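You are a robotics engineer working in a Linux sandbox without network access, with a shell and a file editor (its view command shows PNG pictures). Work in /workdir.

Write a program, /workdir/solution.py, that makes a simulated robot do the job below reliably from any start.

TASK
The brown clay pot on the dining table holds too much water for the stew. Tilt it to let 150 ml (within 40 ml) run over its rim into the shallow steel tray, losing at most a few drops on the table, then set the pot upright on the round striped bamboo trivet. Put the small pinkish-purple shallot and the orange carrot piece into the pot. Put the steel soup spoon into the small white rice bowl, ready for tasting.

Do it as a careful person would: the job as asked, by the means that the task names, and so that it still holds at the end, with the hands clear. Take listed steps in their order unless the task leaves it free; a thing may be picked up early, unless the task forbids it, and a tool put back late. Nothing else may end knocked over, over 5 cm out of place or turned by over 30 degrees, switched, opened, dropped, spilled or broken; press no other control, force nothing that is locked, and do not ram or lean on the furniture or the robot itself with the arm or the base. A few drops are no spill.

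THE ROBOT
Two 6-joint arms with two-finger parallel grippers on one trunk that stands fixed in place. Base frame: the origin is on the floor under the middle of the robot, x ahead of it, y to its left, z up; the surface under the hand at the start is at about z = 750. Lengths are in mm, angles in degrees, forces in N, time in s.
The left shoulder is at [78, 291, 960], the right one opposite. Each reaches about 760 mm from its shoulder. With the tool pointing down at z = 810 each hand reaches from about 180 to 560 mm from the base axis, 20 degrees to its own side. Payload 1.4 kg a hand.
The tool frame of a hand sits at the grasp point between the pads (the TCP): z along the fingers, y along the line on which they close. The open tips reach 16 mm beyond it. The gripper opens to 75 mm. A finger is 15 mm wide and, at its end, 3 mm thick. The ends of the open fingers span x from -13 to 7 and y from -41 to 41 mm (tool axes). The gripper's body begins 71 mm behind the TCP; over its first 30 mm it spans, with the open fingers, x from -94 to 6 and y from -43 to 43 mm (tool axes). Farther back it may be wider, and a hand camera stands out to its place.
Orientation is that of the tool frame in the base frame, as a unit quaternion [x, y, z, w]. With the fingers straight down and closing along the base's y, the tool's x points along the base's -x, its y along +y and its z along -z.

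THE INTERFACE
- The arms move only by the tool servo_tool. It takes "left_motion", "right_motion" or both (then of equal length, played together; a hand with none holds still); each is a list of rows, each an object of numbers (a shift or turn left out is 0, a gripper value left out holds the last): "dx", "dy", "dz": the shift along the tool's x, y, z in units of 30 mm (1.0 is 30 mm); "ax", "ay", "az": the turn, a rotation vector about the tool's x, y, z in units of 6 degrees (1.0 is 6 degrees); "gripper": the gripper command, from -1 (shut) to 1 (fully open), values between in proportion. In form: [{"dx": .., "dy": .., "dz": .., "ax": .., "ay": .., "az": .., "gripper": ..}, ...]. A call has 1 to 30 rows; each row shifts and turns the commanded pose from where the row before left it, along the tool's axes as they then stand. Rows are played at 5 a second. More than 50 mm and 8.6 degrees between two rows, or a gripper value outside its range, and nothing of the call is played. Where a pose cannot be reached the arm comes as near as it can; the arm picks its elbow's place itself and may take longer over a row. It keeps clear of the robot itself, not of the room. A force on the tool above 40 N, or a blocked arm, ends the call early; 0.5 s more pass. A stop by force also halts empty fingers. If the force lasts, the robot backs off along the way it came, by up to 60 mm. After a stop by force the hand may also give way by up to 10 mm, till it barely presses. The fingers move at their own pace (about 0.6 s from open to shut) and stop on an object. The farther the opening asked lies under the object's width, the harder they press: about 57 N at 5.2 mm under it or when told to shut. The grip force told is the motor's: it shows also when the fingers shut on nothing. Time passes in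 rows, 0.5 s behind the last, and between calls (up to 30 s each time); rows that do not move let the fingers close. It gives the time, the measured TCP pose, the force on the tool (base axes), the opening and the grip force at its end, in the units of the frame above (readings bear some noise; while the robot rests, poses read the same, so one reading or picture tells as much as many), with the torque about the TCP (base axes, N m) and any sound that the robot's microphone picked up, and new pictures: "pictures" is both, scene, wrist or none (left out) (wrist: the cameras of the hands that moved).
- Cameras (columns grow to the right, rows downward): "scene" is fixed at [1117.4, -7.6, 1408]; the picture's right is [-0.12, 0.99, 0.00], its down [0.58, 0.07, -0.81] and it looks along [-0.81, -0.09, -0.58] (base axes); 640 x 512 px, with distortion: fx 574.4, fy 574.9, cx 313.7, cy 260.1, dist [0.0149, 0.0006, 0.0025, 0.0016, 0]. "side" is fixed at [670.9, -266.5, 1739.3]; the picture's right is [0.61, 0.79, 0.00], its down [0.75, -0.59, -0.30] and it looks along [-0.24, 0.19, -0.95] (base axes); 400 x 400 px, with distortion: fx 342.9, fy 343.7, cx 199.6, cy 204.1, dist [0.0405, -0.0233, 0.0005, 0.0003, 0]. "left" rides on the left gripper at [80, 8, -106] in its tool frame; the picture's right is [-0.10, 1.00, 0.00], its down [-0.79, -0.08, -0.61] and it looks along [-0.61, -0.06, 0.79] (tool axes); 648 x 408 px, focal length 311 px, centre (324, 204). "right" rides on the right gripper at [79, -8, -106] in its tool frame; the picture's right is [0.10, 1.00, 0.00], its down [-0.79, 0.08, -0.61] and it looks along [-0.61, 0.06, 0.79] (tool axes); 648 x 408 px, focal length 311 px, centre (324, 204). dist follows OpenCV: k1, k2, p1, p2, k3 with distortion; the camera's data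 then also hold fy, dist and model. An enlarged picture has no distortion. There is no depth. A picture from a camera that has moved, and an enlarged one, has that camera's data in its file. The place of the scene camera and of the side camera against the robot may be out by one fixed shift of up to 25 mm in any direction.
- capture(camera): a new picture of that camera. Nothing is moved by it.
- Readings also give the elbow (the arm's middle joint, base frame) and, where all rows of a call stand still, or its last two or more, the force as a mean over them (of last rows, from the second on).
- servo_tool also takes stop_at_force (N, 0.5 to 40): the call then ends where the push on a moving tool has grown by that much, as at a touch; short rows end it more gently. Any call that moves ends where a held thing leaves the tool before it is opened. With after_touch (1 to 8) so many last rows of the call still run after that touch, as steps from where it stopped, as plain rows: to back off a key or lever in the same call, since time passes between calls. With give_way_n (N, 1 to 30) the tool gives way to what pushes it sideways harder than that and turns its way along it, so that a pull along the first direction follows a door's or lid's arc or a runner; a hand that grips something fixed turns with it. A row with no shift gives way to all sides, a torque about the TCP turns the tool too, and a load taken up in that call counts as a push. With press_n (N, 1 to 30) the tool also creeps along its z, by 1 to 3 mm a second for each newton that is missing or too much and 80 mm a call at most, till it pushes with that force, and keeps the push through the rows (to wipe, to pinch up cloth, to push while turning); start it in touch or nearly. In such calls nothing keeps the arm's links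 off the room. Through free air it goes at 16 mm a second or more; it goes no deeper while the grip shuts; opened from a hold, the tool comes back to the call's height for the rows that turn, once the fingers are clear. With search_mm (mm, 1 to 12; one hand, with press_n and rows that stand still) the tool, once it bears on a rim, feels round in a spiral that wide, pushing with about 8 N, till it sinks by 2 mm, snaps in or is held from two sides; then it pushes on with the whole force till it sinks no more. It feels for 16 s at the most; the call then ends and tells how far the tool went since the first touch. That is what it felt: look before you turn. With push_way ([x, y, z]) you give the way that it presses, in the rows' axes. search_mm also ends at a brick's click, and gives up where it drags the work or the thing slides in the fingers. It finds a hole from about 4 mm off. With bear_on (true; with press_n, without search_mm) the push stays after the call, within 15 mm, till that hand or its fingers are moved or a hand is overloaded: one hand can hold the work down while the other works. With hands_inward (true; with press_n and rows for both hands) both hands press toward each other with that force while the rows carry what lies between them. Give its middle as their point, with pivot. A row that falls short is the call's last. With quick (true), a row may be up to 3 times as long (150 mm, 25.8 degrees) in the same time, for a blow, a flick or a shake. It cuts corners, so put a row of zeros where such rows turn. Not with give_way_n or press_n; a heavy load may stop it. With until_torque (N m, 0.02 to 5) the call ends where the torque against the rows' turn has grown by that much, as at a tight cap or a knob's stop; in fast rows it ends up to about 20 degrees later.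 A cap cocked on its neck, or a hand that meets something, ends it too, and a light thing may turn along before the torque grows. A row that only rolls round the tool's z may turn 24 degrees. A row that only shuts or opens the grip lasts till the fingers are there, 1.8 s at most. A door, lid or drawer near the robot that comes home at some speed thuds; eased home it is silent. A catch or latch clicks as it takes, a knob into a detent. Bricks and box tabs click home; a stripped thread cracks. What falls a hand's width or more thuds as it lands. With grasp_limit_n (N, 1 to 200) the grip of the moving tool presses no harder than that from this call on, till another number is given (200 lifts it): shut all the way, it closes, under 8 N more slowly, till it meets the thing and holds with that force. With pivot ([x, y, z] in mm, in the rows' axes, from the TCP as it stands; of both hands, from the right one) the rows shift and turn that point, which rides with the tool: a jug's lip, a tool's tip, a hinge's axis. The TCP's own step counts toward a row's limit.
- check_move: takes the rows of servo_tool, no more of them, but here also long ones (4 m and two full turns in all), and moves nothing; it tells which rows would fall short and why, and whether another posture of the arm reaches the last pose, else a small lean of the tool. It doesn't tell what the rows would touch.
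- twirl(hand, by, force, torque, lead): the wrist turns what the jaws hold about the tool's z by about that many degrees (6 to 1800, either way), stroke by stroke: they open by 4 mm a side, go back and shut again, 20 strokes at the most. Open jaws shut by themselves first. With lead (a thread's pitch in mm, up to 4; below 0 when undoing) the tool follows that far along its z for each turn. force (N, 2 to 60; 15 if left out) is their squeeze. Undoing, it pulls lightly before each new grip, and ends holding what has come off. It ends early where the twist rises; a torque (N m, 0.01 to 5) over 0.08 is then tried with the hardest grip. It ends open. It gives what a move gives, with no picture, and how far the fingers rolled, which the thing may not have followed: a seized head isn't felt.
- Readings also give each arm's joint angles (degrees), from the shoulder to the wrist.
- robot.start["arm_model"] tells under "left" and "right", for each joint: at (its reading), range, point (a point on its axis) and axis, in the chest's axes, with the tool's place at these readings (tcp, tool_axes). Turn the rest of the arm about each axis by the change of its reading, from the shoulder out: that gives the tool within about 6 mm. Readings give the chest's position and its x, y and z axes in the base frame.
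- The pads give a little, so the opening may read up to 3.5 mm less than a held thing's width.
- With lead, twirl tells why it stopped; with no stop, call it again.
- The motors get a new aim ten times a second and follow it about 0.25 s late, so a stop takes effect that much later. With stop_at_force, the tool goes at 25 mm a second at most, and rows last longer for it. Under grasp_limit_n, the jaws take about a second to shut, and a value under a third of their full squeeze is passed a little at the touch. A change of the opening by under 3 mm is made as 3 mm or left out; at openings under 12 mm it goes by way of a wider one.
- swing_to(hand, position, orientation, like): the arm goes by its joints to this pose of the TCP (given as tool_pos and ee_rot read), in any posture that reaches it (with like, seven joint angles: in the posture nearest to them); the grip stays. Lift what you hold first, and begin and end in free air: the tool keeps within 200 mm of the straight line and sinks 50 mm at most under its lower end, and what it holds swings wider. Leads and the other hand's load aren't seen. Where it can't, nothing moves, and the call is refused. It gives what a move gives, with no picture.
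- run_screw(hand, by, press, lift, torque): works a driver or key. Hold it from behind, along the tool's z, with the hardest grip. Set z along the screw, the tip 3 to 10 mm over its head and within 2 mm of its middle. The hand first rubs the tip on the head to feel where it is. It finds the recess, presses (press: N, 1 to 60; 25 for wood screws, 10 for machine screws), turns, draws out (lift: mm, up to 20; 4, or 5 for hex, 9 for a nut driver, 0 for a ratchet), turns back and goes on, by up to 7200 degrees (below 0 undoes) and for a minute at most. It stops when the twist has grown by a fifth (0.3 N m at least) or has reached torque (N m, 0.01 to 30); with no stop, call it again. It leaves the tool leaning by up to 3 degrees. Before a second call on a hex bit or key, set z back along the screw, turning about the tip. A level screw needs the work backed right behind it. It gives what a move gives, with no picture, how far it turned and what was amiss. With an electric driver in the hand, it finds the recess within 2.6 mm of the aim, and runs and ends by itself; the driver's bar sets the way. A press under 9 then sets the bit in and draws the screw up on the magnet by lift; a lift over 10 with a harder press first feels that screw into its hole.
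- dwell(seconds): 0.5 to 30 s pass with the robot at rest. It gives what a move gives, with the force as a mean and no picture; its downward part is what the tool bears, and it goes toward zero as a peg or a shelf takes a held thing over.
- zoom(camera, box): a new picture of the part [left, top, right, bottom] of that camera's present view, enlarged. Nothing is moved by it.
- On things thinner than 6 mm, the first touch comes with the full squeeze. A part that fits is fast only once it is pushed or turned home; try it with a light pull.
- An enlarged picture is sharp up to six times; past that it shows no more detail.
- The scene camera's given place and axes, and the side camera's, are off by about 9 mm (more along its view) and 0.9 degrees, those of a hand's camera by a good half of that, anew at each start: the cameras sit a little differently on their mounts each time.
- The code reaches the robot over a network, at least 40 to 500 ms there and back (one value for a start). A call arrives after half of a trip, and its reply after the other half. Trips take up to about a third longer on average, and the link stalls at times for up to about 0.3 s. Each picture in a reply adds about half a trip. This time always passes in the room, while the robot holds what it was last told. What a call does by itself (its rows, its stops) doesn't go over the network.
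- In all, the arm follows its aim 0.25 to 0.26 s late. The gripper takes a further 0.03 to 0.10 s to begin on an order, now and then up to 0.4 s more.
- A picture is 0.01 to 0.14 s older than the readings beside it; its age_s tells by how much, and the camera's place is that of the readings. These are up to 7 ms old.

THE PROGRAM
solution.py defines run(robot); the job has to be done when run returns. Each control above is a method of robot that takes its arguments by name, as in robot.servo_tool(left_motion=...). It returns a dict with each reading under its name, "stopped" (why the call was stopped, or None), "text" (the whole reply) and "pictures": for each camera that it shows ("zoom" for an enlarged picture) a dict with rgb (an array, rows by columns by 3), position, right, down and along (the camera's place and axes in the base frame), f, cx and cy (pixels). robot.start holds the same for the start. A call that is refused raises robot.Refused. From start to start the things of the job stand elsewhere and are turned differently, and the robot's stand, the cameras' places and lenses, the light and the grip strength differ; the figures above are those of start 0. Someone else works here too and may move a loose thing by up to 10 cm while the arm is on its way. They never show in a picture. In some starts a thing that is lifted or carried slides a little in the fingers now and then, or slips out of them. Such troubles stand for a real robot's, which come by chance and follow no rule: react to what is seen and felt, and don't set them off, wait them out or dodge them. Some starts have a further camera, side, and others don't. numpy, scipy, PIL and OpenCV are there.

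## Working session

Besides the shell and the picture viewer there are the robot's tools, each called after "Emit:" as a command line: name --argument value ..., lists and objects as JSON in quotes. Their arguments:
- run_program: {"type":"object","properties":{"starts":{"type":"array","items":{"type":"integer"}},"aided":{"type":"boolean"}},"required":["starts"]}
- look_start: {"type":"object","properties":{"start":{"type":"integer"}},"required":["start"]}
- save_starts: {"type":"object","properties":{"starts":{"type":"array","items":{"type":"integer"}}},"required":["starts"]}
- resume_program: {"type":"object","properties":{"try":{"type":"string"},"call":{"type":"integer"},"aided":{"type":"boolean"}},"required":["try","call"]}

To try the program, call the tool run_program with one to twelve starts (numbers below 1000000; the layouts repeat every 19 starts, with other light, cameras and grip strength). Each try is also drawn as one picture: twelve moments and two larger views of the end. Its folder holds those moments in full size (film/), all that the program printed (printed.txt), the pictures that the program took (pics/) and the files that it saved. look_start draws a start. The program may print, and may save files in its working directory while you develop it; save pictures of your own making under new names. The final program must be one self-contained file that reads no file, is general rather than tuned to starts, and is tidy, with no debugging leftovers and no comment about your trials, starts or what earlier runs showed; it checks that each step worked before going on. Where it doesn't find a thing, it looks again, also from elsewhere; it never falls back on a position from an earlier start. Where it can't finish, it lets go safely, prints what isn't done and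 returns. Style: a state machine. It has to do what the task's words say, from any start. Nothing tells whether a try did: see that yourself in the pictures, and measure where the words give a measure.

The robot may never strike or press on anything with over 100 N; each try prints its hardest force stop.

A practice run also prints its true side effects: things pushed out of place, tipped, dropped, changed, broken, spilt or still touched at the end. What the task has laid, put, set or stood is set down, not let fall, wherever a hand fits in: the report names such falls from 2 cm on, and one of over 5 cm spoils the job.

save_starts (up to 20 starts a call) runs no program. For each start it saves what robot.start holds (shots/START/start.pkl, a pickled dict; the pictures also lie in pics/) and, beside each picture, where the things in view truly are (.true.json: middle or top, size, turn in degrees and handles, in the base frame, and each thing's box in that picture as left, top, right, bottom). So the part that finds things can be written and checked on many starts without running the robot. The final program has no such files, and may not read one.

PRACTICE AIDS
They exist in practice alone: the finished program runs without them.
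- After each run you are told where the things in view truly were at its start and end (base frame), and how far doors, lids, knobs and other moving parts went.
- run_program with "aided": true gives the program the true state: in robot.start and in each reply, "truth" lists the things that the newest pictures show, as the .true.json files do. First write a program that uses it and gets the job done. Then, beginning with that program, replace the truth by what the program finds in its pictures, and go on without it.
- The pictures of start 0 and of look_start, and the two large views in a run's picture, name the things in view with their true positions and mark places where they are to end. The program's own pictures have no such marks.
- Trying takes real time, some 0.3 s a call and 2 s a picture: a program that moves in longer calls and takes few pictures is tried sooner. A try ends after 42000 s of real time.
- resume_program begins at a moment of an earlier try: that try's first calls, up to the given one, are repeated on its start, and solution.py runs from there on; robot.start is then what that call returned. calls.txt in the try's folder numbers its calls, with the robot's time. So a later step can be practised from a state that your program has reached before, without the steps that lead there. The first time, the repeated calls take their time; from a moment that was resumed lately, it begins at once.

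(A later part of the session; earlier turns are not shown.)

```bash
cd /workdir/dev; cat src/35_things.py; cat src/30_views.py
```

```text
# ----------------------------------------------------------------------------
# What the things look like. The frame of each is at the middle of its top.
# ----------------------------------------------------------------------------

TABLE = 750.0
POT_RIM, POT_WALL, POT_HEIGHT = 73.2, 2.7, 60.0
BOWL_RIM, BOWL_HEIGHT = 72.0, 63.0
TRIVET_RIM, TRIVET_HEIGHT = 83.0, 8.0
TRAY_HALF, TRAY_CORNER, TRAY_HEIGHT = np.array([130.0, 90.0, 0.0]), 16.0, 18.0


def clay(lab):
    return ramp(lab[..., 1], 5, 11) * ramp(hue_of(lab), 64, 54) * ramp(hue_of(lab), 5, 20)


def neutral(lab):
    return ramp(chroma_of(lab), 17, 10)


def white(lab):
    return neutral(lab) * ramp(lab[..., 0], 45, 62)


def steel(lab):
    return neutral(lab) * ramp(lab[..., 0], 25, 45)


def maroon(lab):
    return ramp(lab[..., 1], 5, 11) * ramp(hue_of(lab), 52, 40) * ramp(lab[..., 0], 62, 50)


def straw(lab):
    return ramp(lab[..., 2], 12, 22) * ramp(lab[..., 0], 45, 58) * ramp(hue_of(lab), 62, 72)


def widened(plan, size):
    return cv2.dilate(plan.astype(np.float32), np.ones((size, size), np.uint8))


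def step_across(profiles, step, pixel):
    """The change of colour at each sample; samples lie step mm apart, and a pixel is that many mm long."""
    reach = np.maximum(0.55, 0.8 * pixel) / step
    return contrast(slid(profiles, -reach), slid(profiles, reach))


def pot_edge(profiles, step, _):
    """The rim is a narrow band of clay with an edge on both sides."""
    middle = step_across(np.dstack([profiles, 30 * saturation_of(profiles)]), step, 0.0)
    inner, outer = slid(middle, -POT_WALL / 2 / step), slid(middle, POT_WALL / 2 / step)
    band = 0.3 * (inner + outer) + 0.8 * np.sqrt(inner * outer) - 0.4 * middle
    return ramp(profiles[..., 1], 2, 7) * ramp(hue_of(profiles), 68, 55) * band.clip(0)


def far_pot_edge(profiles, step, pixel):
    """Across the pot its deep red wall ends at the lighter rim, which may be too thin to show as a band."""
    band = pot_edge(profiles, step, pixel) * (0.2 + 0.8 * ramp(saturation_of(slid(profiles, -3.2 / step)), 0.25, 0.5))
    wall, edge, rim = (slid(profiles, (reach * pixel - POT_WALL / 2) / step) for reach in (-2.0, -0.8, 0.8))
    lighter = (rim[..., 0] - edge[..., 0]).clip(0)
    ending = np.nan_to_num(lighter / (lighter + 10)) * ramp(saturation_of(wall), 0.25, 0.45) * ramp(hue_of(wall), 64, 54)
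    thin = ramp(pixel, 0.7, 1.1)
    return thin * ending + (1 - thin) * band


def bounded(tint, inset):
    """The edge of a patch of one tint, judged by the colours near it."""
    def evidence(profiles, step, pixel):
        reach = np.maximum(inset, 1.3 * pixel) / step
        inside, outside = tint(slid(profiles, -reach)), tint(slid(profiles, reach))
        return step_across(profiles, step, pixel) * inside * (1 - 0.5 * outside)
    return evidence


def circle(radius, evidence, far_evidence=None):
    angles = np.arange(0, 360, 3.0)
    return Outline(ring(angles, radius), ring(angles), evidence, far_evidence=far_evidence)


def tray_outline():
    points, normals = [], []
    core = TRAY_HALF - [TRAY_CORNER, TRAY_CORNER, 0]
    corners = [core * [x, y, 0] for x, y in ((1, 1), (-1, 1), (-1, -1), (1, -1))]
    for k, corner in enumerate(corners):
        arc = 90.0 * k + np.array([15, 45, 75])
        side = np.linspace(corner, corners[(k + 1) % 4], 28 if k % 2 == 0 else 20)
        normals += [ring(arc), np.tile(ring(90.0 * k + 90), (len(side), 1))]
        points += [np.tile(corner, (3, 1)), side]
    normals = np.vstack(normals)
    return Outline(np.vstack(points) + TRAY_CORNER * normals, normals, bounded(steel, 1.0))


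def spoon_outline():
    """The scoop lies at +x, and the handle slopes from it down to the table."""
    arc = np.linspace(-155, 155, 24)
    points = [ring(arc) * [23.7, 17.8, 0] + [44.3, 0, 0], [[-67.6, y, -5.5] for y in (-3, 0, 3)]]
    normals = [unit(ring(arc) / [23.7, 17.8, 1]), np.tile([-1.0, 0, 0], (3, 1))]
    for side in (-1, 1):
        points.append(np.linspace([-64, 5.3 * side, -5.5], [16, 5.3 * side, -1.0], 14))
        normals.append(np.tile([0, side, 0], (14, 1)))
    return Outline(np.vstack(points), np.vstack(normals), bounded(neutral, 1.2))


def patch(xs, ys):
    return np.array([[x, y, 0.0] for x in xs for y in ys])


@dataclass(frozen=True, eq=False)
class Kind:
    name: str
    height: float           # of its top over the table
    radius: float           # of the circle that holds it
    outline: Outline
    tint: Callable          # how well each place of a plan view has its colour
    tinted: np.ndarray      # points that show that colour
    period: float = 0.0     # the turn after which it looks the same; 0 if round
    grain: float = 3.0      # mm a pixel in the plan view


AROUND = np.arange(0, 360, 15.0)
POT = Kind("pot", POT_HEIGHT, 112, circle(POT_RIM, pot_edge, far_pot_edge),
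           lambda plan: widened(clay(plan), 3), ring(AROUND, POT_RIM))
BOWL = Kind("rice bowl", BOWL_HEIGHT, 73, circle(BOWL_RIM, bounded(white, 1.5)),
            white, ring(AROUND, 58))
TRIVET = Kind("trivet", TRIVET_HEIGHT - 2, 84, circle(TRIVET_RIM, bounded(maroon, 1.5)),
              lambda plan: widened(maroon(plan), 7) * widened(straw(plan), 9),
              np.vstack([ring(AROUND, 62), ring(AROUND[::3], 30)]))
TRAY = Kind("tray", TRAY_HEIGHT, 152, tray_outline(), steel,
            patch(np.linspace(-100, 100, 6), np.linspace(-60, 60, 4)), 180)
SPOON = Kind("spoon", 10.0, 70, spoon_outline(), lambda plan: widened(neutral(plan), 2),
             np.vstack([patch(np.linspace(-58, 14, 9), [0]), patch((32, 44, 56), (-8, 0, 8))]),
             360, 2.0)
SPOON_EDGES = Outline(SPOON.outline.points, SPOON.outline.normals, step_across)      # against the white bowl


def edge_plans(plan, bins=12):
    """For each of some directions, how clearly an edge faces that way near each place."""
    seen = np.isfinite(plan[..., 0])
    lab = np.nan_to_num(plan) * np.float32([1, 1.5, 1.5])
    slope = (cv2.Scharr(lab, -1, 1, 0) + 1j * cv2.Scharr(lab, -1, 0, 1)) / 32
    doubled = (slope ** 2).sum(-1) * ndimage.binary_erosion(seen, np.ones((3, 3)))
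    size = np.sqrt(np.abs(doubled))
    facing = [np.cos(np.angle(doubled) - 2 * np.pi * k / bins).clip(0) ** 3 for k in range(bins)]
    return [cv2.blur(widened(f * size / (size + 4), 3), (3, 3)) for f in facing], seen


def likely_poses(view, kind, middle, half, count=3):
    """Where a thing's outline and colour best match a plan view at the height of middle."""
    margin = int(kind.radius / kind.grain) + 2
    xs, ys = (middle[k] + kind.grain * np.arange(-int(half[k] / kind.grain) - margin,
                                                 int(half[k] / kind.grain) + margin + 1) for k in (0, 1))
    plan = view.colours(np.stack(np.broadcast_arrays(xs, ys[:, None], middle[2]), -1))
    edges, seen = edge_plans(plan)
    edges = [np.where(seen, e, np.float32(0.15)) for e in edges]
    tint = np.where(seen, kind.tint(plan), 0.4).astype(np.float32)

    def mean_over(plans, points):
        cells = margin + np.rint(points[:, :2] / kind.grain).astype(int)
        rows, columns = len(ys) - 2 * margin, len(xs) - 2 * margin
        return sum(p[y:y + rows, x:x + columns] for p, (x, y) in zip(plans, cells)) / len(cells)

    yaws, scores = np.arange(0, kind.period or 1, 5.0), []
    for yaw in yaws:
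        turned = spin("z", yaw)
        bins = np.rint(heading(carry(turned, kind.outline.normals[::2])) / 180 * len(edges)).astype(int)
        scores.append(mean_over([edges[b % len(edges)] for b in bins], carry(turned, kind.outline.points[::2]))
                      * mean_over(itertools.repeat(tint), carry(turned, kind.tinted)))
    best, which = np.max(scores, 0), np.argmax(scores, 0)
    peaks = np.argwhere(best == widened(best, 2 * int(15 / kind.grain) + 1))
    peaks = peaks[np.argsort(-best[tuple(peaks.T)])[:count]]
    return [(shift([xs[x + margin], ys[y + margin], middle[2]]) @ spin("z", yaws[which[y, x]]),
             best[y, x]) for y, x in peaks]


def best_match(view, kind, middle, half, spread, reach):
    """The likeliest pose of a thing in a picture, the support for its outline, and its match's score."""
    best = None, 0.0, 0.0
    for rise in (0.0, spread[2], -spread[2]):
        for rough, score in likely_poses(view, kind, middle + rise * UP, half):
            if score > max(best[1] * best[2], 0.1):
                pose, support = kind.outline.fit([view], rough, spread, reach)
                best = max(best, (pose, support, score), key=lambda match: match[1] * match[2])
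        if best[1] > 0.85:
            break
    return best
# ----------------------------------------------------------------------------
# Pictures, and fitting known outlines to them.
# ----------------------------------------------------------------------------


class View:
    """A picture in Lab colours with its camera. Hidden pixels hold NaN."""

    def __init__(self, picture):
        axes = np.column_stack([picture[k] for k in ("right", "down", "along")])
        self.frame = shift(picture["position"])
        self.frame[:3, :3] = Rotation.from_matrix(axes).as_matrix()
        self.focal = np.array([picture["f"], picture.get("fy", picture["f"])])
        self.centre = np.array([picture["cx"], picture["cy"]]) - 0.5
        self.distortion = picture.get("dist", np.zeros(5))
        rgb = cv2.GaussianBlur(picture["rgb"].astype(np.float32) / 255, (0, 0), 0.6)
        self.lab = cv2.cvtColor(rgb, cv2.COLOR_RGB2LAB)

    def pixel(self, points):
        local = carry(inverse(self.frame), points)
        depth = np.where(local[..., 2] > 10, local[..., 2], np.nan)
        x, y = local[..., 0] / depth, local[..., 1] / depth
        k1, k2, p1, p2, _ = self.distortion
        r2 = x * x + y * y
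        gain = np.where(r2 < 4, 1 + k1 * r2 + k2 * r2 * r2, np.nan)
        bent = np.stack([x * gain + 2 * p1 * x * y + p2 * (r2 + 2 * x * x),
                         y * gain + 2 * p2 * x * y + p1 * (r2 + 2 * y * y)], -1)
        return bent * self.focal + self.centre

    def ray(self, pixel):
        flat = (np.asarray(pixel, float) - self.centre) / self.focal
        return unit(np.insert(flat, 2, 1.0, axis=-1)) @ self.frame[:3, :3].T

    def on_level(self, pixel, z):
        ray, eye = self.ray(pixel), place(self.frame)
        return eye + ray * (z - eye[2]) / ray[..., 2:]

    def behind(self, points):
        """Which pixels lie behind a convex body with these corners."""
        corners, mask = self.pixel(points), np.zeros(self.lab.shape[:2], np.uint8)
        corners = np.rint(corners[np.isfinite(corners).all(-1)]).astype(np.int32)
        if len(corners) > 2:
            cv2.fillConvexPoly(mask, cv2.convexHull(corners), 1)
        return mask > 0

    def hide(self, points):
        self.lab[self.behind(points)] = np.nan

    def show_only(self, points):
        self.lab[~self.behind(points)] = np.nan

    def colours(self, points):
        """The colours at a grid (rows by columns) of points in the room."""
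        grid = np.nan_to_num(self.pixel(points), nan=-9).clip(-9, 9999).astype(np.float32)
        return cv2.remap(self.lab, grid, None, cv2.INTER_LINEAR, borderValue=(np.nan,) * 3)


def ramp(value, low, high):
    """0 up to low, 1 from high on (or the reverse), and 0 for NaN."""
    return np.nan_to_num(np.clip((value - low) / (high - low), 0, 1))


def hue_of(lab):
    return np.degrees(np.arctan2(lab[..., 2], lab[..., 1]))


def chroma_of(lab):
    return np.hypot(lab[..., 1], lab[..., 2])


def saturation_of(lab):
    return chroma_of(lab) / (lab[..., 0] + 16)


def slid(profiles, steps):
    """Each profile's value that many samples farther along."""
    index = np.arange(profiles.shape[1]) + np.rint(steps).astype(int)
    return profiles[np.arange(len(profiles))[:, None], index.clip(0, profiles.shape[1] - 1)]


def contrast(a, b, half=8.0):
    size = np.nan_to_num(np.linalg.norm(a - b, axis=-1))
    return size / (size + half)


def consensus(evidence, offsets, slopes, spread, slack, draws=1500):
    """The x for which the offsets slopes @ x collect the most evidence.

    Each row of evidence is a search line across an outline. x has a normal
    prior with the given spread. Returns x and the evidence met on each line.
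    """
    lines, step = np.arange(len(evidence)), offsets[1] - offsets[0]
    width = 2 * int(slack / step) + 1
    crest = ndimage.maximum_filter1d(evidence, max(width, 3), axis=1)
    tolerant = ndimage.uniform_filter1d(crest, width, axis=1)
    line, column = np.nonzero((evidence == crest) & (evidence > 0.05))
    if len(line) < 8:
        return np.zeros(len(spread)), np.zeros(len(lines))
    prior = np.diag((slack / np.asarray(spread, float)) ** 2)

    def met(x):
        index = np.rint((x @ slopes.T - offsets[0]) / step).astype(int)
        inside = (index >= 0) & (index < len(offsets))
        return tolerant[lines, index.clip(0, len(offsets) - 1)] * inside

    def worth(x):
        return met(x).mean(-1) * np.exp(-0.01 * ((x / spread) ** 2).sum(-1))

    strength = evidence[line, column]
    odds = strength.astype(float) ** 3
    drawn = np.random.default_rng(0).choice(len(line), (draws, len(spread)), p=odds / odds.sum())
    a, b = slopes[line[drawn]], offsets[column[drawn]]
    across = a.transpose(0, 2, 1)
    x = np.linalg.solve(across @ a + prior, across @ b[..., None])[..., 0]
    x = np.vstack([x[np.argsort(-worth(x))[:12]], np.zeros(len(spread))])

    padded = np.pad(evidence, ((0, 0), (1, 1)), mode="edge")
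    before, after = padded[line, column], padded[line, column + 2]
    finer = 0.5 * (after - before) / np.maximum(2 * strength - before - after, 1e-6)
    a, b = slopes[line], offsets[column] + step * finer
    for softness in (2.0, 1.5, 1.0, 1.0, 1.0):
        weight = strength * np.exp(-0.5 * ((x @ a.T - b) / (softness * slack)) ** 2)
        across = a.T * weight[:, None, :]
        x = np.linalg.solve(across @ a + prior / 4, across @ b[:, None])[..., 0]
    best = x[np.argmax(worth(x))]
    return best, met(best)


class Outline:
    """Points with outward normals in a thing's frame, and how its edge looks."""

    def __init__(self, points, normals, evidence, along=None, far_evidence=None):
        self.points, self.normals, self.evidence, self.far_evidence = points, normals, evidence, far_evidence
        self.along = np.cross(UP, normals) if along is None else along

    def search(self, view, pose, offsets, least_scale):
        """The evidence across each point, how a small motion moves it, and whether it is in view.

        The search lines are foreshortened as the thing's plane is, but to no less than least_scale.
        """
        points, normals = carry(pose, self.points), carry(attitude(pose), self.normals)
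        along, eye = carry(attitude(pose), self.along), place(view.frame) - points
        across = unit(np.cross(eye, along))
        gain = (across * normals).sum(-1, keepdims=True)
        across, gain = across * np.sign(gain), np.maximum(np.abs(gain), 0.2)
        scale = np.maximum(gain, least_scale)
        lines = points[:, None] + offsets[:, None] * (scale * across)[:, None]
        profiles = np.mean([view.colours(lines + d * along[:, None]) for d in (-0.8, 0, 0.8)], 0)
        slopes = np.hstack([across, np.radians(np.cross(points - place(pose), across))]) / scale
        step = (offsets[1] - offsets[0]) * scale / gain
        pixel = np.linalg.norm(eye, axis=-1, keepdims=True) / view.focal[0] / gain
        evidence = self.evidence(profiles, step, pixel)
        if self.far_evidence is not None:
            far = -(eye * normals).sum(-1) > 0.3 * (eye @ pose[:3, 2])
            evidence[far] = self.far_evidence(profiles[far], step[far], pixel[far])
        return evidence, slopes, np.isfinite(profiles[:, len(offsets) // 2, 0])

    def fit(self, views, pose, spread, reach, least=0.7):
        """Refines a pose; spread is its doubt (x, y, z, then turns about them).

        Returns the pose and the share of the outline in view that the pictures
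        confirm, where at least the share given is taken to be in view.
        """
        spread = np.maximum(np.asarray(spread, float), 1e-3)
        for length, slack, least_scale in ((reach, 0.4 + reach / 16, 0.75), (5.0, 0.7, 0.6), (2.0, 0.4, 0.4)):
            offsets = np.arange(-length - 4, length + 4, min(slack / 2, 0.28))
            evidence, slopes, seen = zip(*(self.search(view, pose, offsets, least_scale) for view in views))
            x, met = consensus(np.vstack(evidence), offsets, np.vstack(slopes), spread, slack)
            pose = shift(place(pose) + x[:3]) @ turn(x[3:]) @ attitude(pose)
        confirmed = (met.reshape(len(views), -1).max(0) > 0.3).mean()
        return pose, confirmed / max(np.any(seen, 0).mean(), least)
```

```bash
cd /workdir/dev; sed -n 305,425p src/60_job.py
```

```text
            arm.line(shift(place(pot)) @ attitude(self.things[POT]) @ grip, pace=5.0)
        self.hold = inverse(arm.hand) @ pot
        self.close_on(POT, FULL_GRIP, 26, 18)
        self.cleared = place(self.things.pop(POT))
        return self.lift_pot

    def tie(self, seen, known):
        """From now on the fixed cameras agree with the hand on where things are."""
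        offset = slide(seen, known)
        for camera in self.cameras:
            camera.move(offset)
        self.things.update({kind: offset @ pose for kind, pose in without(self.things, POT).items()})

    def pot_load(self, pot, water):
        weight = POT_WEIGHT + WATER_WEIGHT * water
        middle = POT_WEIGHT * -0.62 * POT_HEIGHT * UP + WATER_WEIGHT * water * water_middle(water, pot[2, :3])
        return weight, carry(self.hold, middle / weight)

    def move_pot(self, pots, borne=1.0, waters=None, touching=False):
        """Takes the held pot through poses; borne is the share of its weight that the hand bears."""
        waters = np.full(len(pots), self.full - self.poured) if waters is None else waters
        loads = [(share * weight, point) for share, (weight, point)
                 in zip(np.broadcast_to(borne, len(pots)), map(self.pot_load, pots, waters))]
        self.arm.follow(pots @ inverse(self.hold), loads, touching=touching)
        self.check_grip()

    def check_hold(self):
        """Measures how the pot sits in the fingers; returns the view, in the tool frame, if it shows that."""
        view, start = self.arm.view(), self.hold.copy()
        view.frame, start[1, 3] = self.arm.eye, np.copysign(PINCHED_RADIUS, start[1, 3])
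        hold, support = POT.outline.fit([view], start, [6, 0.6, 6, 4, 4, 4], 14, least=0.4)
        note('hold', place(hold), turn_of(inverse(self.hold) @ hold), support, self.arm.width)  #DEV
        if support < 0.55:
            return None
        self.hold = hold
        return view

    def plumb_pot(self, view):
        """Measures how the held pot leans by its water, which stands level; tells whether the view shows that."""
        pot = self.arm.hand @ self.hold
        up = view and surface_seen(view, self.hold, self.full - self.poured, pot[2, :3])
        if up is not None:
            self.arm.unsettle(3.0)
            self.arm.align(pot @ swing(UP, up), UP, pot[2, 3], vague=8.0)
        note('plumb', up if up is None else np.degrees(np.arccos(up[2])), tilt_of(pot), tilt_of(self.arm.hand @ self.hold))  #DEV
        return up is not None

    def watch_pot(self):
        """Measures how the held pot leans; returns the ml that each camera sees in it."""
        view = self.check_hold()
        found = self.pot_from_room(self.arm.hand @ self.hold, [6, 6, 6, 2.5, 2.5, 2.5], 16)
        if not found:
            self.plumb_pot(view)
            return {}
        zoom, seen = found
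        pot = self.arm.align(self.arm.hand @ self.hold, seen[:3, 2], seen[2, 3], vague=8.0)
        marks = {"scene": water_seen(zoom, seen, seen[2, :3]), "hand": view and water_seen(view, self.hold, pot[2, :3])}
        note('watch', carry(pot, [0, 0, -30]), tilt_of(pot), {k: v and round(v) for k, v in marks.items()})  #DEV
        return marks

    def lift_pot(self):
        """Takes up the weight, leaning a little against the way the pot will droop."""
        start, grip = self.arm.hand @ self.hold, place(inverse(self.hold))
        self.arm.unsettle(6.0)
        goal = raised(upright(start), 24) @ shift(grip) @ turn(-2.5 * np.cross(UP, ring(self.lip))) @ shift(-grip)
        self.move_pot(blend(start, goal, np.r_[np.zeros(3), eased(8)]), np.r_[eased(7), np.ones(4)], touching=True)
        return self.level_pot

    def level_pot(self):
        """Brings the pot upright at the height for carrying, and nearer if the arm is at full stretch."""
        self.watch_pot()
        pot = self.arm.hand @ self.hold
        inward = np.outer((0, 10, 20, 30), unit((shoulder(self.arm.side) - place(pot)) * [1, 1, 0]))
        goals = shift(inward) @ raised(upright(pot), TABLE + CARRY_HEIGHT + POT_HEIGHT + 6 - pot[2, 3])
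        goal = goals[np.argmax(np.minimum(self.arm.leeway(goals @ inverse(self.hold)), 10))]
        self.move_pot(blend(pot, goal, eased(max(6, int(tilt_of(pot) / 1.4)))))
        return self.next_step()

    def carry_pot(self, goal):
        for leg in plan_carry(self.arm, self.arm.hand @ self.hold, goal, inverse(self.hold), self.things):
            self.move_pot(leg)
        self.marks = self.watch_pot()

    def carry_over(self, kind, goal_at):
        """Carries the pot to a goal over a thing that is seen to be there; returns the goal, or None."""
        self.glance(kind)
        start, looked_twice = upright(self.arm.hand @ self.hold), False
        for _ in range(4):
            expected, goal = self.things[kind], goal_at()
            if goal is None:
                return None
            self.carry_pot(goal)
            if self.confirm(kind) or looked_twice:
                if span(expected, self.things[kind]) < 18:
                    return slide(expected, self.things[kind]) @ goal
            else:
                self.carry_pot(start)
                self.find(kind)
                looked_twice = True
        raise Trouble(f"the {kind.name} does not stay in its place")

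    def carry_to_tray(self):
        def goal_at():
            tray, grip = self.things[TRAY], inverse(self.hold)
            merits = (pour_merits(self.arm, grip, self.lip, self.things)
                      - 0.002 * self.arm.effort(pouring(tray, YAWS, self.lip, 0.0) @ grip))
            self.direction = YAWS[np.argmax(merits)]
            note('direction', self.direction, wrap(self.direction - yaw_of(tray), 180), merits.max())  #DEV
            return pouring(tray, self.direction, self.lip, 0.0) if merits.max() > FEASIBLE else None

        return self.pass_pot if self.carry_over(TRAY, goal_at) is None else self.pour

    def tilt_now(self):
        return np.degrees(np.arcsin((self.arm.hand @ self.hold)[:3, 2] @ ring(self.direction)))

    def tilt_through(self, tilts):
        """Tilts the pot over the tray, mending in the first rows what its pose is off."""
        tray, pot = self.things[TRAY], self.arm.hand @ self.hold
        start = pouring(tray, self.direction, self.lip, self.tilt_now())
        mend = inverse(start) @ blend(pot, start, np.r_[eased(6), np.ones(len(tilts) - 6)])
        waters = volumes_left(self.full - self.poured, tilts)
```

```bash
cd /workdir/dev; cat src/40_arm.py; cat src/37_food.py; cat lib.py util.py
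```

```text
# ----------------------------------------------------------------------------
# Moving a soft arm, and knowing where its hand truly is.
# ----------------------------------------------------------------------------

FULL_OPENING, SHUT, CALL_ROWS = 75.0, 1.3, 30
FRICTION = np.array([0.2, 0.65, 0.45, 0.3, 0.33, 0.35])      # degrees by which a joint trails
NOMINAL_JOINTS = np.array([0.0, 28.0, 113.0, 39.0, 90.0, 0.0])
PARKED_JOINTS = np.array([-50.0, 0.0, 100.0, 70.0, 90.0, 0.0])
NO_LOAD = (0.0, np.zeros(3))
EASY_GAP = 62.0     # mm from the command at the end of a call; from about 80 on, the arm counts as blocked

# The error of the readings: an offset of each joint, then a shift of the tool.
ERROR_SPREAD = np.array([0.5, 0.5, 0.4, 2.8, 2.0, 2.0, 1.0, 1.0, 1.5])
ERROR_WANDER = np.array([0.0, 0.1, 0.1, 0.5, 0.5, 0.3, 0.0, 0.0, 1.5])


class Trouble(Exception):
    """A step did not work out."""


def eased_off(sags):
    """The least lead in each joint with which, helped by its friction, it bears a load."""
    return -sags + np.clip(sags, -0.7 * FRICTION, 0.7 * FRICTION)


def steps_for(poses, pace, turn_pace):
    """How many eased rows a way takes at no more than these mm and degrees a row."""
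    lengths = np.array([apart(a, b) for a, b in zip(poses, poses[1:])]) * (len(poses) - 1)
    return max(2, int(np.ceil(1.5 * (lengths / [pace, turn_pace]).max())))


class Arm:
    def __init__(self, robot, side):
        self.robot, self.side = robot, side
        self.take_in(robot.start)
        self.aim = self.read
        self.trim = np.zeros(6)
        self.load = NO_LOAD
        self.error, self.doubt = np.zeros(9), np.diag(ERROR_SPREAD ** 2)
        picture = robot.start["pictures"][side]
        self.eye = mount_error(picture, self.read, self.width) @ inverse(self.read) @ View(picture).frame

    def take_in(self, reply):
        self.read = shift(reply[self.side + "_tool_pos"])
        self.read[:3, :3] = Rotation.from_quat(reply[self.side + "_ee_rot"]).as_matrix()
        self.joints = joints_for(self.side, self.read)
        self.width, self.posture = reply[self.side + "_width"], reply[self.side + "_joint angles"]

    def drift(self, error):
        nominal = place(tool_at(self.side, [NOMINAL_JOINTS, NOMINAL_JOINTS + error[:6]]))
        return shift(error[6:] + nominal[0] - nominal[1])

    def hand_with(self, error):
        return self.drift(error) @ tool_at(self.side, self.joints + error[:6])

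    @property
    def hand(self):
        return self.hand_with(self.error)

    def readings_for(self, poses):
        return joints_for(self.side, inverse(self.drift(self.error)) @ poses) - self.error[:6]

    def leeway(self, poses):
        return leeway(self.side, self.readings_for(poses))

    def effort(self, poses):
        return np.abs(self.readings_for(poses) - self.joints).max(-1)

    def unsettle(self, amount):
        self.doubt = self.doubt + amount * np.diag(ERROR_WANDER ** 2)

    def align(self, pose, normal, height, vague=1.2):
        """Learns from a thing's true normal and its height (to vague mm); pose is where it seems to be.

        Returns the thing's pose as it seems afterwards.
        """
        relative = inverse(self.hand) @ pose

        def misfit(error):
            seen = self.hand_with(error) @ relative
            return np.r_[np.degrees(seen[:2, 2] - normal[:2]), seen[2, 3] - height]

        now = misfit(self.error)
        slopes = np.column_stack([(misfit(self.error + nudge) - now) * 100 for nudge in np.eye(9) / 100])
        expected = np.linalg.inv(slopes @ self.doubt @ slopes.T + np.diag([0.35, 0.35, vague]) ** 2)
        note('align', self.side, now, round(now @ expected @ now, 1))  #DEV
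        if now @ expected @ now < 40:
            gain = self.doubt @ slopes.T @ expected
            self.error = self.error - gain @ now
            self.doubt = self.doubt - gain @ slopes @ self.doubt
        else:
            self.unsettle(3.0)
        return self.hand @ relative

    def view(self):
        """A new picture from the hand's camera, with the fingers blanked."""
        view, hand = View(self.robot.capture(camera=self.side)["pictures"][self.side]), self.hand
        view.frame = hand @ self.eye
        for body in (*on_both_fingers(FINGER_HULL, self.width), PALM_HULL):
            view.hide(carry(hand, body))
        return view

    def play(self, rows, **options):
        for first in range(0, len(rows), CALL_ROWS):
            reply = self.robot.servo_tool(**{self.side + "_motion": rows[first:first + CALL_ROWS]}, **options)
            self.take_in(reply)
            if reply["stopped"]:
                self.load = self.load if self.width > SHUT else NO_LOAD
                self.rebase()
                raise Trouble(f"the {self.side} arm was stopped: {reply['stopped']}")

    def rebase(self):
        """After a move that fell short, commands the arm to stay where it is."""
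        joints = np.clip(self.joints + eased_off(sag(self.side, self.joints, *self.load)), JOINT_LOW, JOINT_HIGH)
        self.aim, self.trim = tool_at(self.side, joints), np.zeros(6)
        orientation = Rotation.from_matrix(self.aim[:3, :3]).as_quat()
        with contextlib.suppress(self.robot.Refused):
            self.take_in(self.robot.swing_to(hand=self.side, position=place(self.aim).tolist(),
                                             orientation=orientation.tolist(), like=list(self.posture)))

    def follow(self, poses, loads=None, opening=None, touching=False):
        """Takes the hand through poses, a row each, leading by what friction and load cost."""
        wanted = self.readings_for(np.asarray(poses))
        loads = loads or [self.load] * len(wanted)
        sags = sag(self.side, wanted, *map(np.array, zip(*loads)))
        lead = joints_for(self.side, self.aim) - self.joints + sag(self.side, self.joints, *self.load)
        steps, leads = np.diff(wanted, axis=0, prepend=[self.joints]), []
        for step in steps:
            lead = np.clip(lead + 3 * step, self.trim - FRICTION, self.trim + FRICTION)
            leads.append(lead)
        rows, aims = [], list(tool_at(self.side, wanted - sags + leads))
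        if apart(aims[-1], tool_at(self.side, wanted[-1]))[0] > EASY_GAP:
            aims.append(tool_at(self.side, wanted[-1] + self.trim + eased_off(sags[-1])))
        for aim in aims:
            distance, angle = apart(self.aim, aim)
            parts = int(max(distance / 49, angle / 8.4)) + 1
            for part in blend(self.aim, aim, np.arange(1, parts + 1) / parts):
                change, self.aim = inverse(self.aim) @ part, part
                rows.append(dict(zip(("dx", "dy", "dz", "ax", "ay", "az"),
                                     np.r_[place(change) / 30, turn_of(change) / 6].tolist())))
        if opening is not None:
            rows[0]["gripper"] = 2 * opening / FULL_OPENING - 1
        self.load = loads[-1]
        self.unsettle(min(np.abs(steps.sum(0)).max() / 40, 1.5) + 0.05)
        self.play(rows)
        short = wanted[-1] - self.joints
        note('moved', self.side, len(rows), 'short', short, 'miss', place(poses[-1]) - place(self.hand), 'q', self.joints.round(), 'gap', round(apart(self.aim, self.read)[0]), len(aims) - len(wanted))  #DEV
        if np.any(np.greater(apart(poses[-1], self.hand), (35, 9) if touching else (22, 4.5))):
            self.rebase()
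            raise Trouble(f"the {self.side} hand did not get where it was sent")
        if not touching:
            self.trim = np.clip(self.trim + np.clip(0.6 * short, -0.6, 0.6), -2.5, 2.5)

    def line(self, goal, pace=25.0, **options):
        start = self.hand
        self.follow(blend(start, goal, eased(steps_for([start, goal], pace, 6.0))), **options)

    def approach(self, goal, way, pace=25.0):
        """Comes early onto the line that leads to the goal in that direction, and goes on along it."""
        start = self.hand
        in_line = shift(way * (way @ (place(start) - place(goal)))) @ goal
        share = eased(steps_for([start, goal], pace, 6.0) + int(apart(start, in_line)[0] / 5))
        self.follow(blend(in_line, goal, share) @ inverse(in_line) @ blend(start, in_line, np.minimum(3.5 * share, 1)))

    def travel(self, goal, **options):
        """Goes to a pose by way of the joints, in an arch that clears the things on the table."""
        if self.leeway(goal) < 0:
            raise Trouble(f"the {self.side} hand cannot reach that far")
        start = self.hand
        first, last = joints_for(self.side, np.array([start, goal]))
        arch = np.clip(880 - min(start[2, 3], goal[2, 3]), 0, apart(start, goal)[0] / 4)

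        def way(share):
            poses = tool_at(self.side, first + share[:, None] * (last - first))
            poses[:, 2, 3] = start[2, 3] + share * (goal - start)[2, 3] + arch * np.sin(np.pi * share)
            return poses

        self.follow(way(eased(steps_for(way(np.linspace(0, 1, 9)), 48.0, 8.0))), **options)

    def lower(self, depth):
        """Sinks by that many mm, or till the hand or its load touches something."""
        step = dict(zip(("dx", "dy", "dz"), (-self.aim[2, :3] * depth / CALL_ROWS / 30).tolist()))
        self.take_in(self.robot.servo_tool(**{self.side + "_motion": [step] * CALL_ROWS}, stop_at_force=12))
        self.rebase()

    def park(self):
        goal = tool_at(self.side, PARKED_JOINTS)
        if apart(self.hand, goal)[0] > 60:
            self.travel(goal)

    def grip(self, *openings, force=None):
        options = {} if force is None else {"grasp_limit_n": force}
        self.play([{"gripper": 2 * opening / FULL_OPENING - 1} for opening in openings], **options)


class FixedCamera:
    """A camera in the room. Its given place is corrected from what it sees."""

    def __init__(self, robot, name):
        self.robot, self.name = robot, name
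        self.given = View(robot.start["pictures"][name])
        self.correction = np.eye(4)
        self.levelled = False

    def corrected(self, picture):
        view = View(picture)
        view.frame = self.correction @ view.frame
        return view

    def view(self):
        return self.corrected(self.robot.capture(camera=self.name)["pictures"][self.name])

    def close_up(self, point, radius):
        """An enlarged picture around a point; None if the point is out of view."""
        point = carry(inverse(self.correction), point)
        middle, size = self.given.pixel(point), np.array(self.given.lab.shape[1::-1])
        if not (np.all(middle > 0) and np.all(middle < size)):
            return None
        half = radius * self.given.focal[0] / np.linalg.norm(point - place(self.given.frame))
        box = np.r_[np.maximum(middle - half, 0), np.minimum(middle + half, size)].astype(int).tolist()
        return self.corrected(self.robot.zoom(camera=self.name, box=box)["pictures"]["zoom"])

    def move(self, change):
        self.correction = change @ self.correction

    def level_by(self, seen, known):
        """Learns from a thing that stands upright at a known place."""
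        self.move(shift(known) @ swing(seen[:3, 2], UP) @ shift(-place(seen)))
        self.levelled = True
HANDLE_NEAR, HANDLE_FAR, HANDLE_HALF, HANDLE_DROP = 77.0, 107.0, 28.0, 10.0


def handle_turn(view, pot):
    """By how much the pot's frame must turn for x to point at a handle, and how clear that is."""
    turns = np.arange(0, 360, 3.0)

    def colours(xs, ys):
        points = np.einsum("tij,pj->tpi", spin("z", turns)[:, :3, :3], patch(xs, ys))
        return view.colours(carry(raised(pot, -HANDLE_DROP), points))

    out, across = np.linspace(HANDLE_NEAR + 10, HANDLE_FAR - 5, 4), np.linspace(-20, 20, 6)
    top = colours(out, across)
    tint = (ramp(top[..., 1], 3, 9) * ramp(hue_of(top), 60, 48)).mean(1)
    end = contrast(colours([HANDLE_FAR - 5], across), colours([HANDLE_FAR + 5], across)).mean(1)
    sides = [contrast(colours(out, [s * (HANDLE_HALF - 5)]), colours(out, [s * (HANDLE_HALF + 6)])).mean(1)
             for s in (-1, 1)]
    score = (tint * np.cbrt(end * sides[0] * sides[1])).reshape(2, -1).mean(0)
    best = turns[np.argmax(score)]
    return best, score.max() - score[np.abs(wrap(turns[:len(score)] - best, 180)) > 35].max()


def orange(lab):
    return (chroma_of(lab) > 41) & (np.abs(hue_of(lab) - 64) < 20) & (lab[..., 0] > 28)


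def pink(lab):
    return (lab[..., 1] > 14) & (np.abs(hue_of(lab) + 2) < 22)


@dataclass(frozen=True, eq=False)
class Food:
    name: str
    length: float
    width: float
    tint: Callable

    def sightings(self, view, floor, faded=1.0):
        """Poses (x along its length) at which it seems to lie on a floor of that height."""
        tinted = self.tint(view.lab / np.float32([1, faded, faded]))
        mask = cv2.morphologyEx(tinted.astype(np.uint8), cv2.MORPH_OPEN, np.ones((3, 3)))
        count, labels, stats, _ = cv2.connectedComponentsWithStats(mask)
        found = []
        for label in np.nonzero(stats[1:, cv2.CC_STAT_AREA] > 25)[0] + 1:
            spots = cv2.findNonZero((labels == label).astype(np.uint8))
            filled = cv2.fillConvexPoly(np.zeros_like(mask), cv2.convexHull(spots), 1)
            rays = view.ray(cv2.findNonZero(filled)[:, 0])
            weight = (rays @ view.frame[:3, 2]) ** 3
            ray = unit(weight @ rays)
            distance = (floor + self.width / 2 - view.frame[2, 3]) / min(ray[2], -0.2)
            spread, axes = np.linalg.eigh(np.cov(rays.T, aweights=weight))
            width, length = 3.7 * distance * np.sqrt(spread[1:])
            axis = axes[:, 2] - ray * axes[2, 2] / min(ray[2], -0.2)
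            solid = len(spots) / len(rays)
            if solid > 0.7 and 0.55 < width / self.width < 1.35 and 0.55 < length / self.length < 1.4:
                misfit = abs(width / self.width - 1) + abs(length / self.length - 1) + 1 - solid
                found.append((shift(place(view.frame) + distance * ray) @ spin("z", heading(axis)), misfit))
        return [pose for pose, _ in sorted(found, key=lambda item: item[1])]


SHALLOT = Food("shallot", 30.0, 27.5, pink)
CARROT = Food("carrot piece", 47.0, 25.0, orange)
import glob as _g
from util import *
np.set_printoptions(precision=2,suppress=True,linewidth=170)
for _f in sorted(_g.glob('/workdir/dev/src/*.py')): exec(compile(open(_f).read(),_f,'exec'))
def dots(img,view,X,col=(0,255,0),s=1,r=1):
    for u in view.pixel(X).reshape(-1,2):
        if np.isfinite(u).all() and abs(u).max()<5000: cv2.circle(img,tuple(np.round((u+0.5)*s-0.5).astype(int).tolist()),r,col,-1)
    return img
def tr(p,n):
    for t in p.get('truth') or []:
        if t['name']==n: return t
KINDS={'clay pot':POT,'rice bowl':BOWL,'bamboo trivet':TRIVET,'steel tray':TRAY,'soup spoon':SPOON}
def true_pose(t,kind): return shift(t['centre'][:2]+[TABLE+kind.height])@spin('z',t['yaw'])
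def in_view(v,kind,P):
    u=v.pixel(carry(P,kind.outline.points)); H,W=v.lab.shape[:2]
    return np.mean((u[:,0]>0)&(u[:,0]<W)&(u[:,1]>0)&(u[:,1]<H))
def hand_view(picture, read, hand, mount, width):
    """A hand camera's picture, placed by the hand's true pose, with the fingers blanked."""
    view = View(picture)
    view.frame = hand @ mount @ inverse(read) @ view.frame
    for body in (*on_both_fingers(FINGER_HULL, width), PALM_HULL):
        view.hide(carry(hand, body))
    return view

def note(*a): pass
def view_of(p,blank=True):
    v=View(p); c=p['tag']
    if c in SIGN:
        H=p['hand'][c]; v.frame=H@p['eye'][c]
        if blank:
            for body in (*on_both_fingers(FINGER_HULL,p['width'][c]),PALM_HULL): v.hide(carry(H,body))
    else: v.frame=p['correction'][c]@v.frame
    return v
def small(p,w=420): return cv2.resize(p['rgb'],(w,int(w*p['rgb'].shape[0]/p['rgb'].shape[1])),interpolation=cv2.INTER_AREA)
import pickle, json, numpy as np, cv2, glob, os
def load(s): return pickle.load(open(f'/workdir/shots/{s}/start.pkl','rb'))
def truth(s):
    T={}
    for f in glob.glob(f'/workdir/shots/{s}/pics/*.true.json'):
        for t in json.load(open(f))['things']: T[t['name']]=t
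    return T
def montage(ims, cols, path, scale=1.0, labels=None):
    ims=[np.ascontiguousarray(i) for i in ims]
    if scale!=1: ims=[cv2.resize(i,None,fx=scale,fy=scale,interpolation=cv2.INTER_AREA if scale<1 else cv2.INTER_CUBIC) for i in ims]
    h=max(i.shape[0] for i in ims); w=max(i.shape[1] for i in ims)
    rows=(len(ims)+cols-1)//cols
    M=np.zeros((rows*h,cols*w,3),np.uint8)
    for k,i in enumerate(ims):
        if i.ndim==2: i=np.dstack([i]*3)
        r,c=divmod(k,cols); M[r*h:r*h+i.shape[0],c*w:c*w+i.shape[1]]=i
        if labels is not None:
            cv2.putText(M,str(labels[k]),(c*w+4,r*h+16),cv2.FONT_HERSHEY_SIMPLEX,0.55,(0,0,0),3)
            cv2.putText(M,str(labels[k]),(c*w+4,r*h+16),cv2.FONT_HERSHEY_SIMPLEX,0.55,(0,255,0),1)
    cv2.imwrite(path,M[:,:,::-1])
def recs(run,pat='*'):
    return [dict(pickle.load(open(f,'rb')),file=os.path.basename(f)) for f in sorted(glob.glob(f'/workdir/runs/{run}*/p[0-9]*{pat}*.pkl'))]
def pics(pat):
    P=[dict(pickle.load(open(f,'rb')),file=f[14:-4]) for f in sorted(glob.glob(f'/workdir/runs/{pat}.pkl'))]
    for p in P:
        if p['rgb'].ndim<3: p['rgb']=cv2.imdecode(p['rgb'],1)
    return P
```

```bash
cd /workdir/dev; sed -n 296,312p src/60_job.py; echo ----; grep -v -e '   \. ' -e truth -e '^left' -e '^ri' ../runs/019_start486/log.txt | head -30 | cut -c1-200; ls ../shots | wc -l; ls ../shots | head -80 | tr '\n' ' '; cat devhead.py | head -70
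```

```text
        if arm.leeway(pot @ grip) < 6:
            raise Trouble("the pot's rim is out of reach on this side")

        arm.approach(pot @ grip, (pot @ grip)[:3, 2], pace=15.0)
        pot, support = POT.outline.fit([arm.view()], pot, [5, 5, 4, 1.5, 1.5, 0], 12)
        note('at rim', place(pot) - place(self.things[POT]), support)  #DEV
        if support < 0.3:
            raise Trouble("the pot is not between the fingers")
        if apart(arm.hand, pot @ grip)[0] > 7:
            arm.line(shift(place(pot)) @ attitude(self.things[POT]) @ grip, pace=5.0)
        self.hold = inverse(arm.hand) @ pot
        self.close_on(POT, FULL_GRIP, 26, 18)
        self.cleared = place(self.things.pop(POT))
        return self.lift_pot

    def tie(self, seen, known):
        """From now on the fixed cameras agree with the hand on where things are."""
----
0.0 #0 STATE survey
3.2 #1 moved left 12 short [-0.4  0.5 -0.4 -0.1 -0.7  0.1] miss [ 1.6  1.6 -0.5] q [-50.  -1. 100.  70.  91.  -0.] gap 2 0
7.0 #2 moved right 16 short [ 0.   0.2 -0.2  0.1 -0.2  0.3] miss [ 0.7  0.4 -0.3] q [-50.  -0. 100.  70.  90.  -0.] gap 2 0
7.0 #4 zoomed scene pot [581.9  -4.4 826.4] -0.00 0.72 0.95
7.0 #6 zoomed side pot [390.4 222.7 834.4] -0.00 0.57 0.97
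7.0 #8 zoomed scene pot [581.7  -4.7 809.8] -0.00 0.77 0.94
7.0 #10 zoomed scene tray [ 514.1 -307.   765.1] 159.40 0.73 0.96
7.0 #12 zoomed scene trivet [387.8 226.8 746.4] 0.01 0.51 0.59
7.0 #14 zoomed side trivet [569.1  -6.1 726.7] -0.00 0.65 0.95
7.0 #16 zoomed scene rice bowl [589.3 195.2 812.6] -0.00 0.82 0.91
7.0 #18 zoomed scene spoon [381.3  47.4 760. ] -5.88 0.73 1.00
7.0 #18 STATE take_pot
7.0 #20 zoomed scene pot [581.7  -4.6 809.8] -0.00 0.77 0.95
7.0 #20 pot plan 0.06
18.7 #21 moved right 28 short [-0.1  0.7 -1.2  0.6  0.2 -0.2] miss [ 2.1 -0.3 -0.5] q [ 24.  54.  50.  66.  61. -70.] gap 5 0
18.7 #22 look pot [572.5  11.4 826.8] 1.00 0.55
18.7 #22 align right [-7.5 -3.   8.8] 15.50
18.7 #23 room [14.8  4.  -7.2] 0.11 0.94
18.7 #23 water {'scene': np.float64(485.4518113642607), 'side': None, 'hand': np.float64(496.37809310603325)}
22.7 #24 moved right 13 short [ 0.  -0.5  0.6 -0.7 -0.  -0.1] miss [0.6 0.8 1.5] q [ 31.  51.  73.  35.  64. -62.] gap 5 0
22.7 #25 at rim [-2.5 -0.9 -1.3] 0.61
24.6 #26 closed 2.80
24.6 #26 STATE lift_pot
27.7 #27 moved right 12 short [-0.1 -1.2 -0.   1.8 -0.3  0.3] miss [-3.8 -2.8  9.2] q [ 32.  50.  71.  36.  65. -63.] gap 80 1
27.7 #27 STATE level_pot
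27.7 #28 hold [ -2.9 -69.8 -15.4] [3.4 0.3 0. ] 0.75 2.80
27.7 #29 room [ -1.1   0.9 -13.2] 1.40 0.82
27.7 #29 align right [-1.3  0.3 13.2] 2.10
27.7 #29 watch [570.8  -8.1 800. ] 1.37 {'scene': 487, 'hand': 488}
30.5 #30 moved right 7 short [ 0.  -1.3 -0.3  1.4 -0.   0.1] miss [-1.2 -0.1 11.8] q [ 32.  49.  71.  35.  66. -63.] gap 86 1
31
0 1 10 11 114 12 13 133 14 15 152 16 17 171 18 19 190 2 209 228 3 38 4 5 57 6 7 76 8 9 95 

import pickle, time
np.set_printoptions(precision=1,suppress=True,linewidth=200)
TRUTH={}; LOG=[]; NOW=[0.0,0]; JOB=[None]
def note(*a):
    f=lambda x: f'{x:.2f}' if isinstance(x,(float,np.floating)) else ('['+' '.join(map(f,x))+']' if isinstance(x,(list,tuple)) else str(x))
    line=f'{NOW[0]:.1f} #{NOW[1]} '+' '.join(map(f,a)); LOG.append(line)
    with open('log.txt','a') as o: o.write(line+'\n')
class Spy:
    def __init__(s,r): s.r=r; s.start=r.start; s.Refused=r.Refused
    def __getattr__(s,name):
        def call(**kw):
            o=getattr(s.r,name)(**kw); NOW[1]+=1; NOW[0]=o.get('time_s',NOW[0]); j=JOB[0]
            if o.get('truth'): TRUTH.update({t['name']:t for t in o['truth']})
            if o.get('stopped'): note('STOPPED',o['stopped'],o['text'][:300])
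            if name=='servo_tool':
                sd='left' if 'left_motion' in kw else 'right'
                note('   .',sd,np.array(o[sd+'_tool_pos']),'F',np.array(o[sd+'_wrist_force']),'w',o[sd+'_width'],o[sd+'_grip_force'],[l for l in o['text'].split('\n') if l and not l.startswith(('left','right','chest','time'))] or '')
            for k,p in (o.get('pictures') or {}).items():
                cam=kw.get('camera',k)
                d=dict(p,tag=cam,truth=o.get('truth'),hand={a.side:a.hand for a in j.arms},eye={a.side:a.eye for a in j.arms},width={a.side:a.width for a in j.arms},
                       hold=j.hold,held=j.held and j.held.name,side=j.arm.side,things={k_.name:v for k_,v in j.things.items()},correction={c.name:c.correction for c in j.cameras},t=NOW[0])
                d['rgb']=cv2.imencode('.png',p['rgb'])[1]
                pickle.dump(d,open(f'p{NOW[1]:03d}_{"z" if k=="zoom" else ""}{cam}.pkl','wb'))
                if o.get('truth'): note('      truth',[(t['name'][:9],t['centre'],t['yaw'],t.get('tilt')) for t in o['truth'] if t['name'] in WATCH])
            return o
        return call
WATCH=()
def run(robot):
    job=Job(Spy(robot)); JOB[0]=job
    setup(job,robot)
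    job.run()
def setup(job,robot): pass
```

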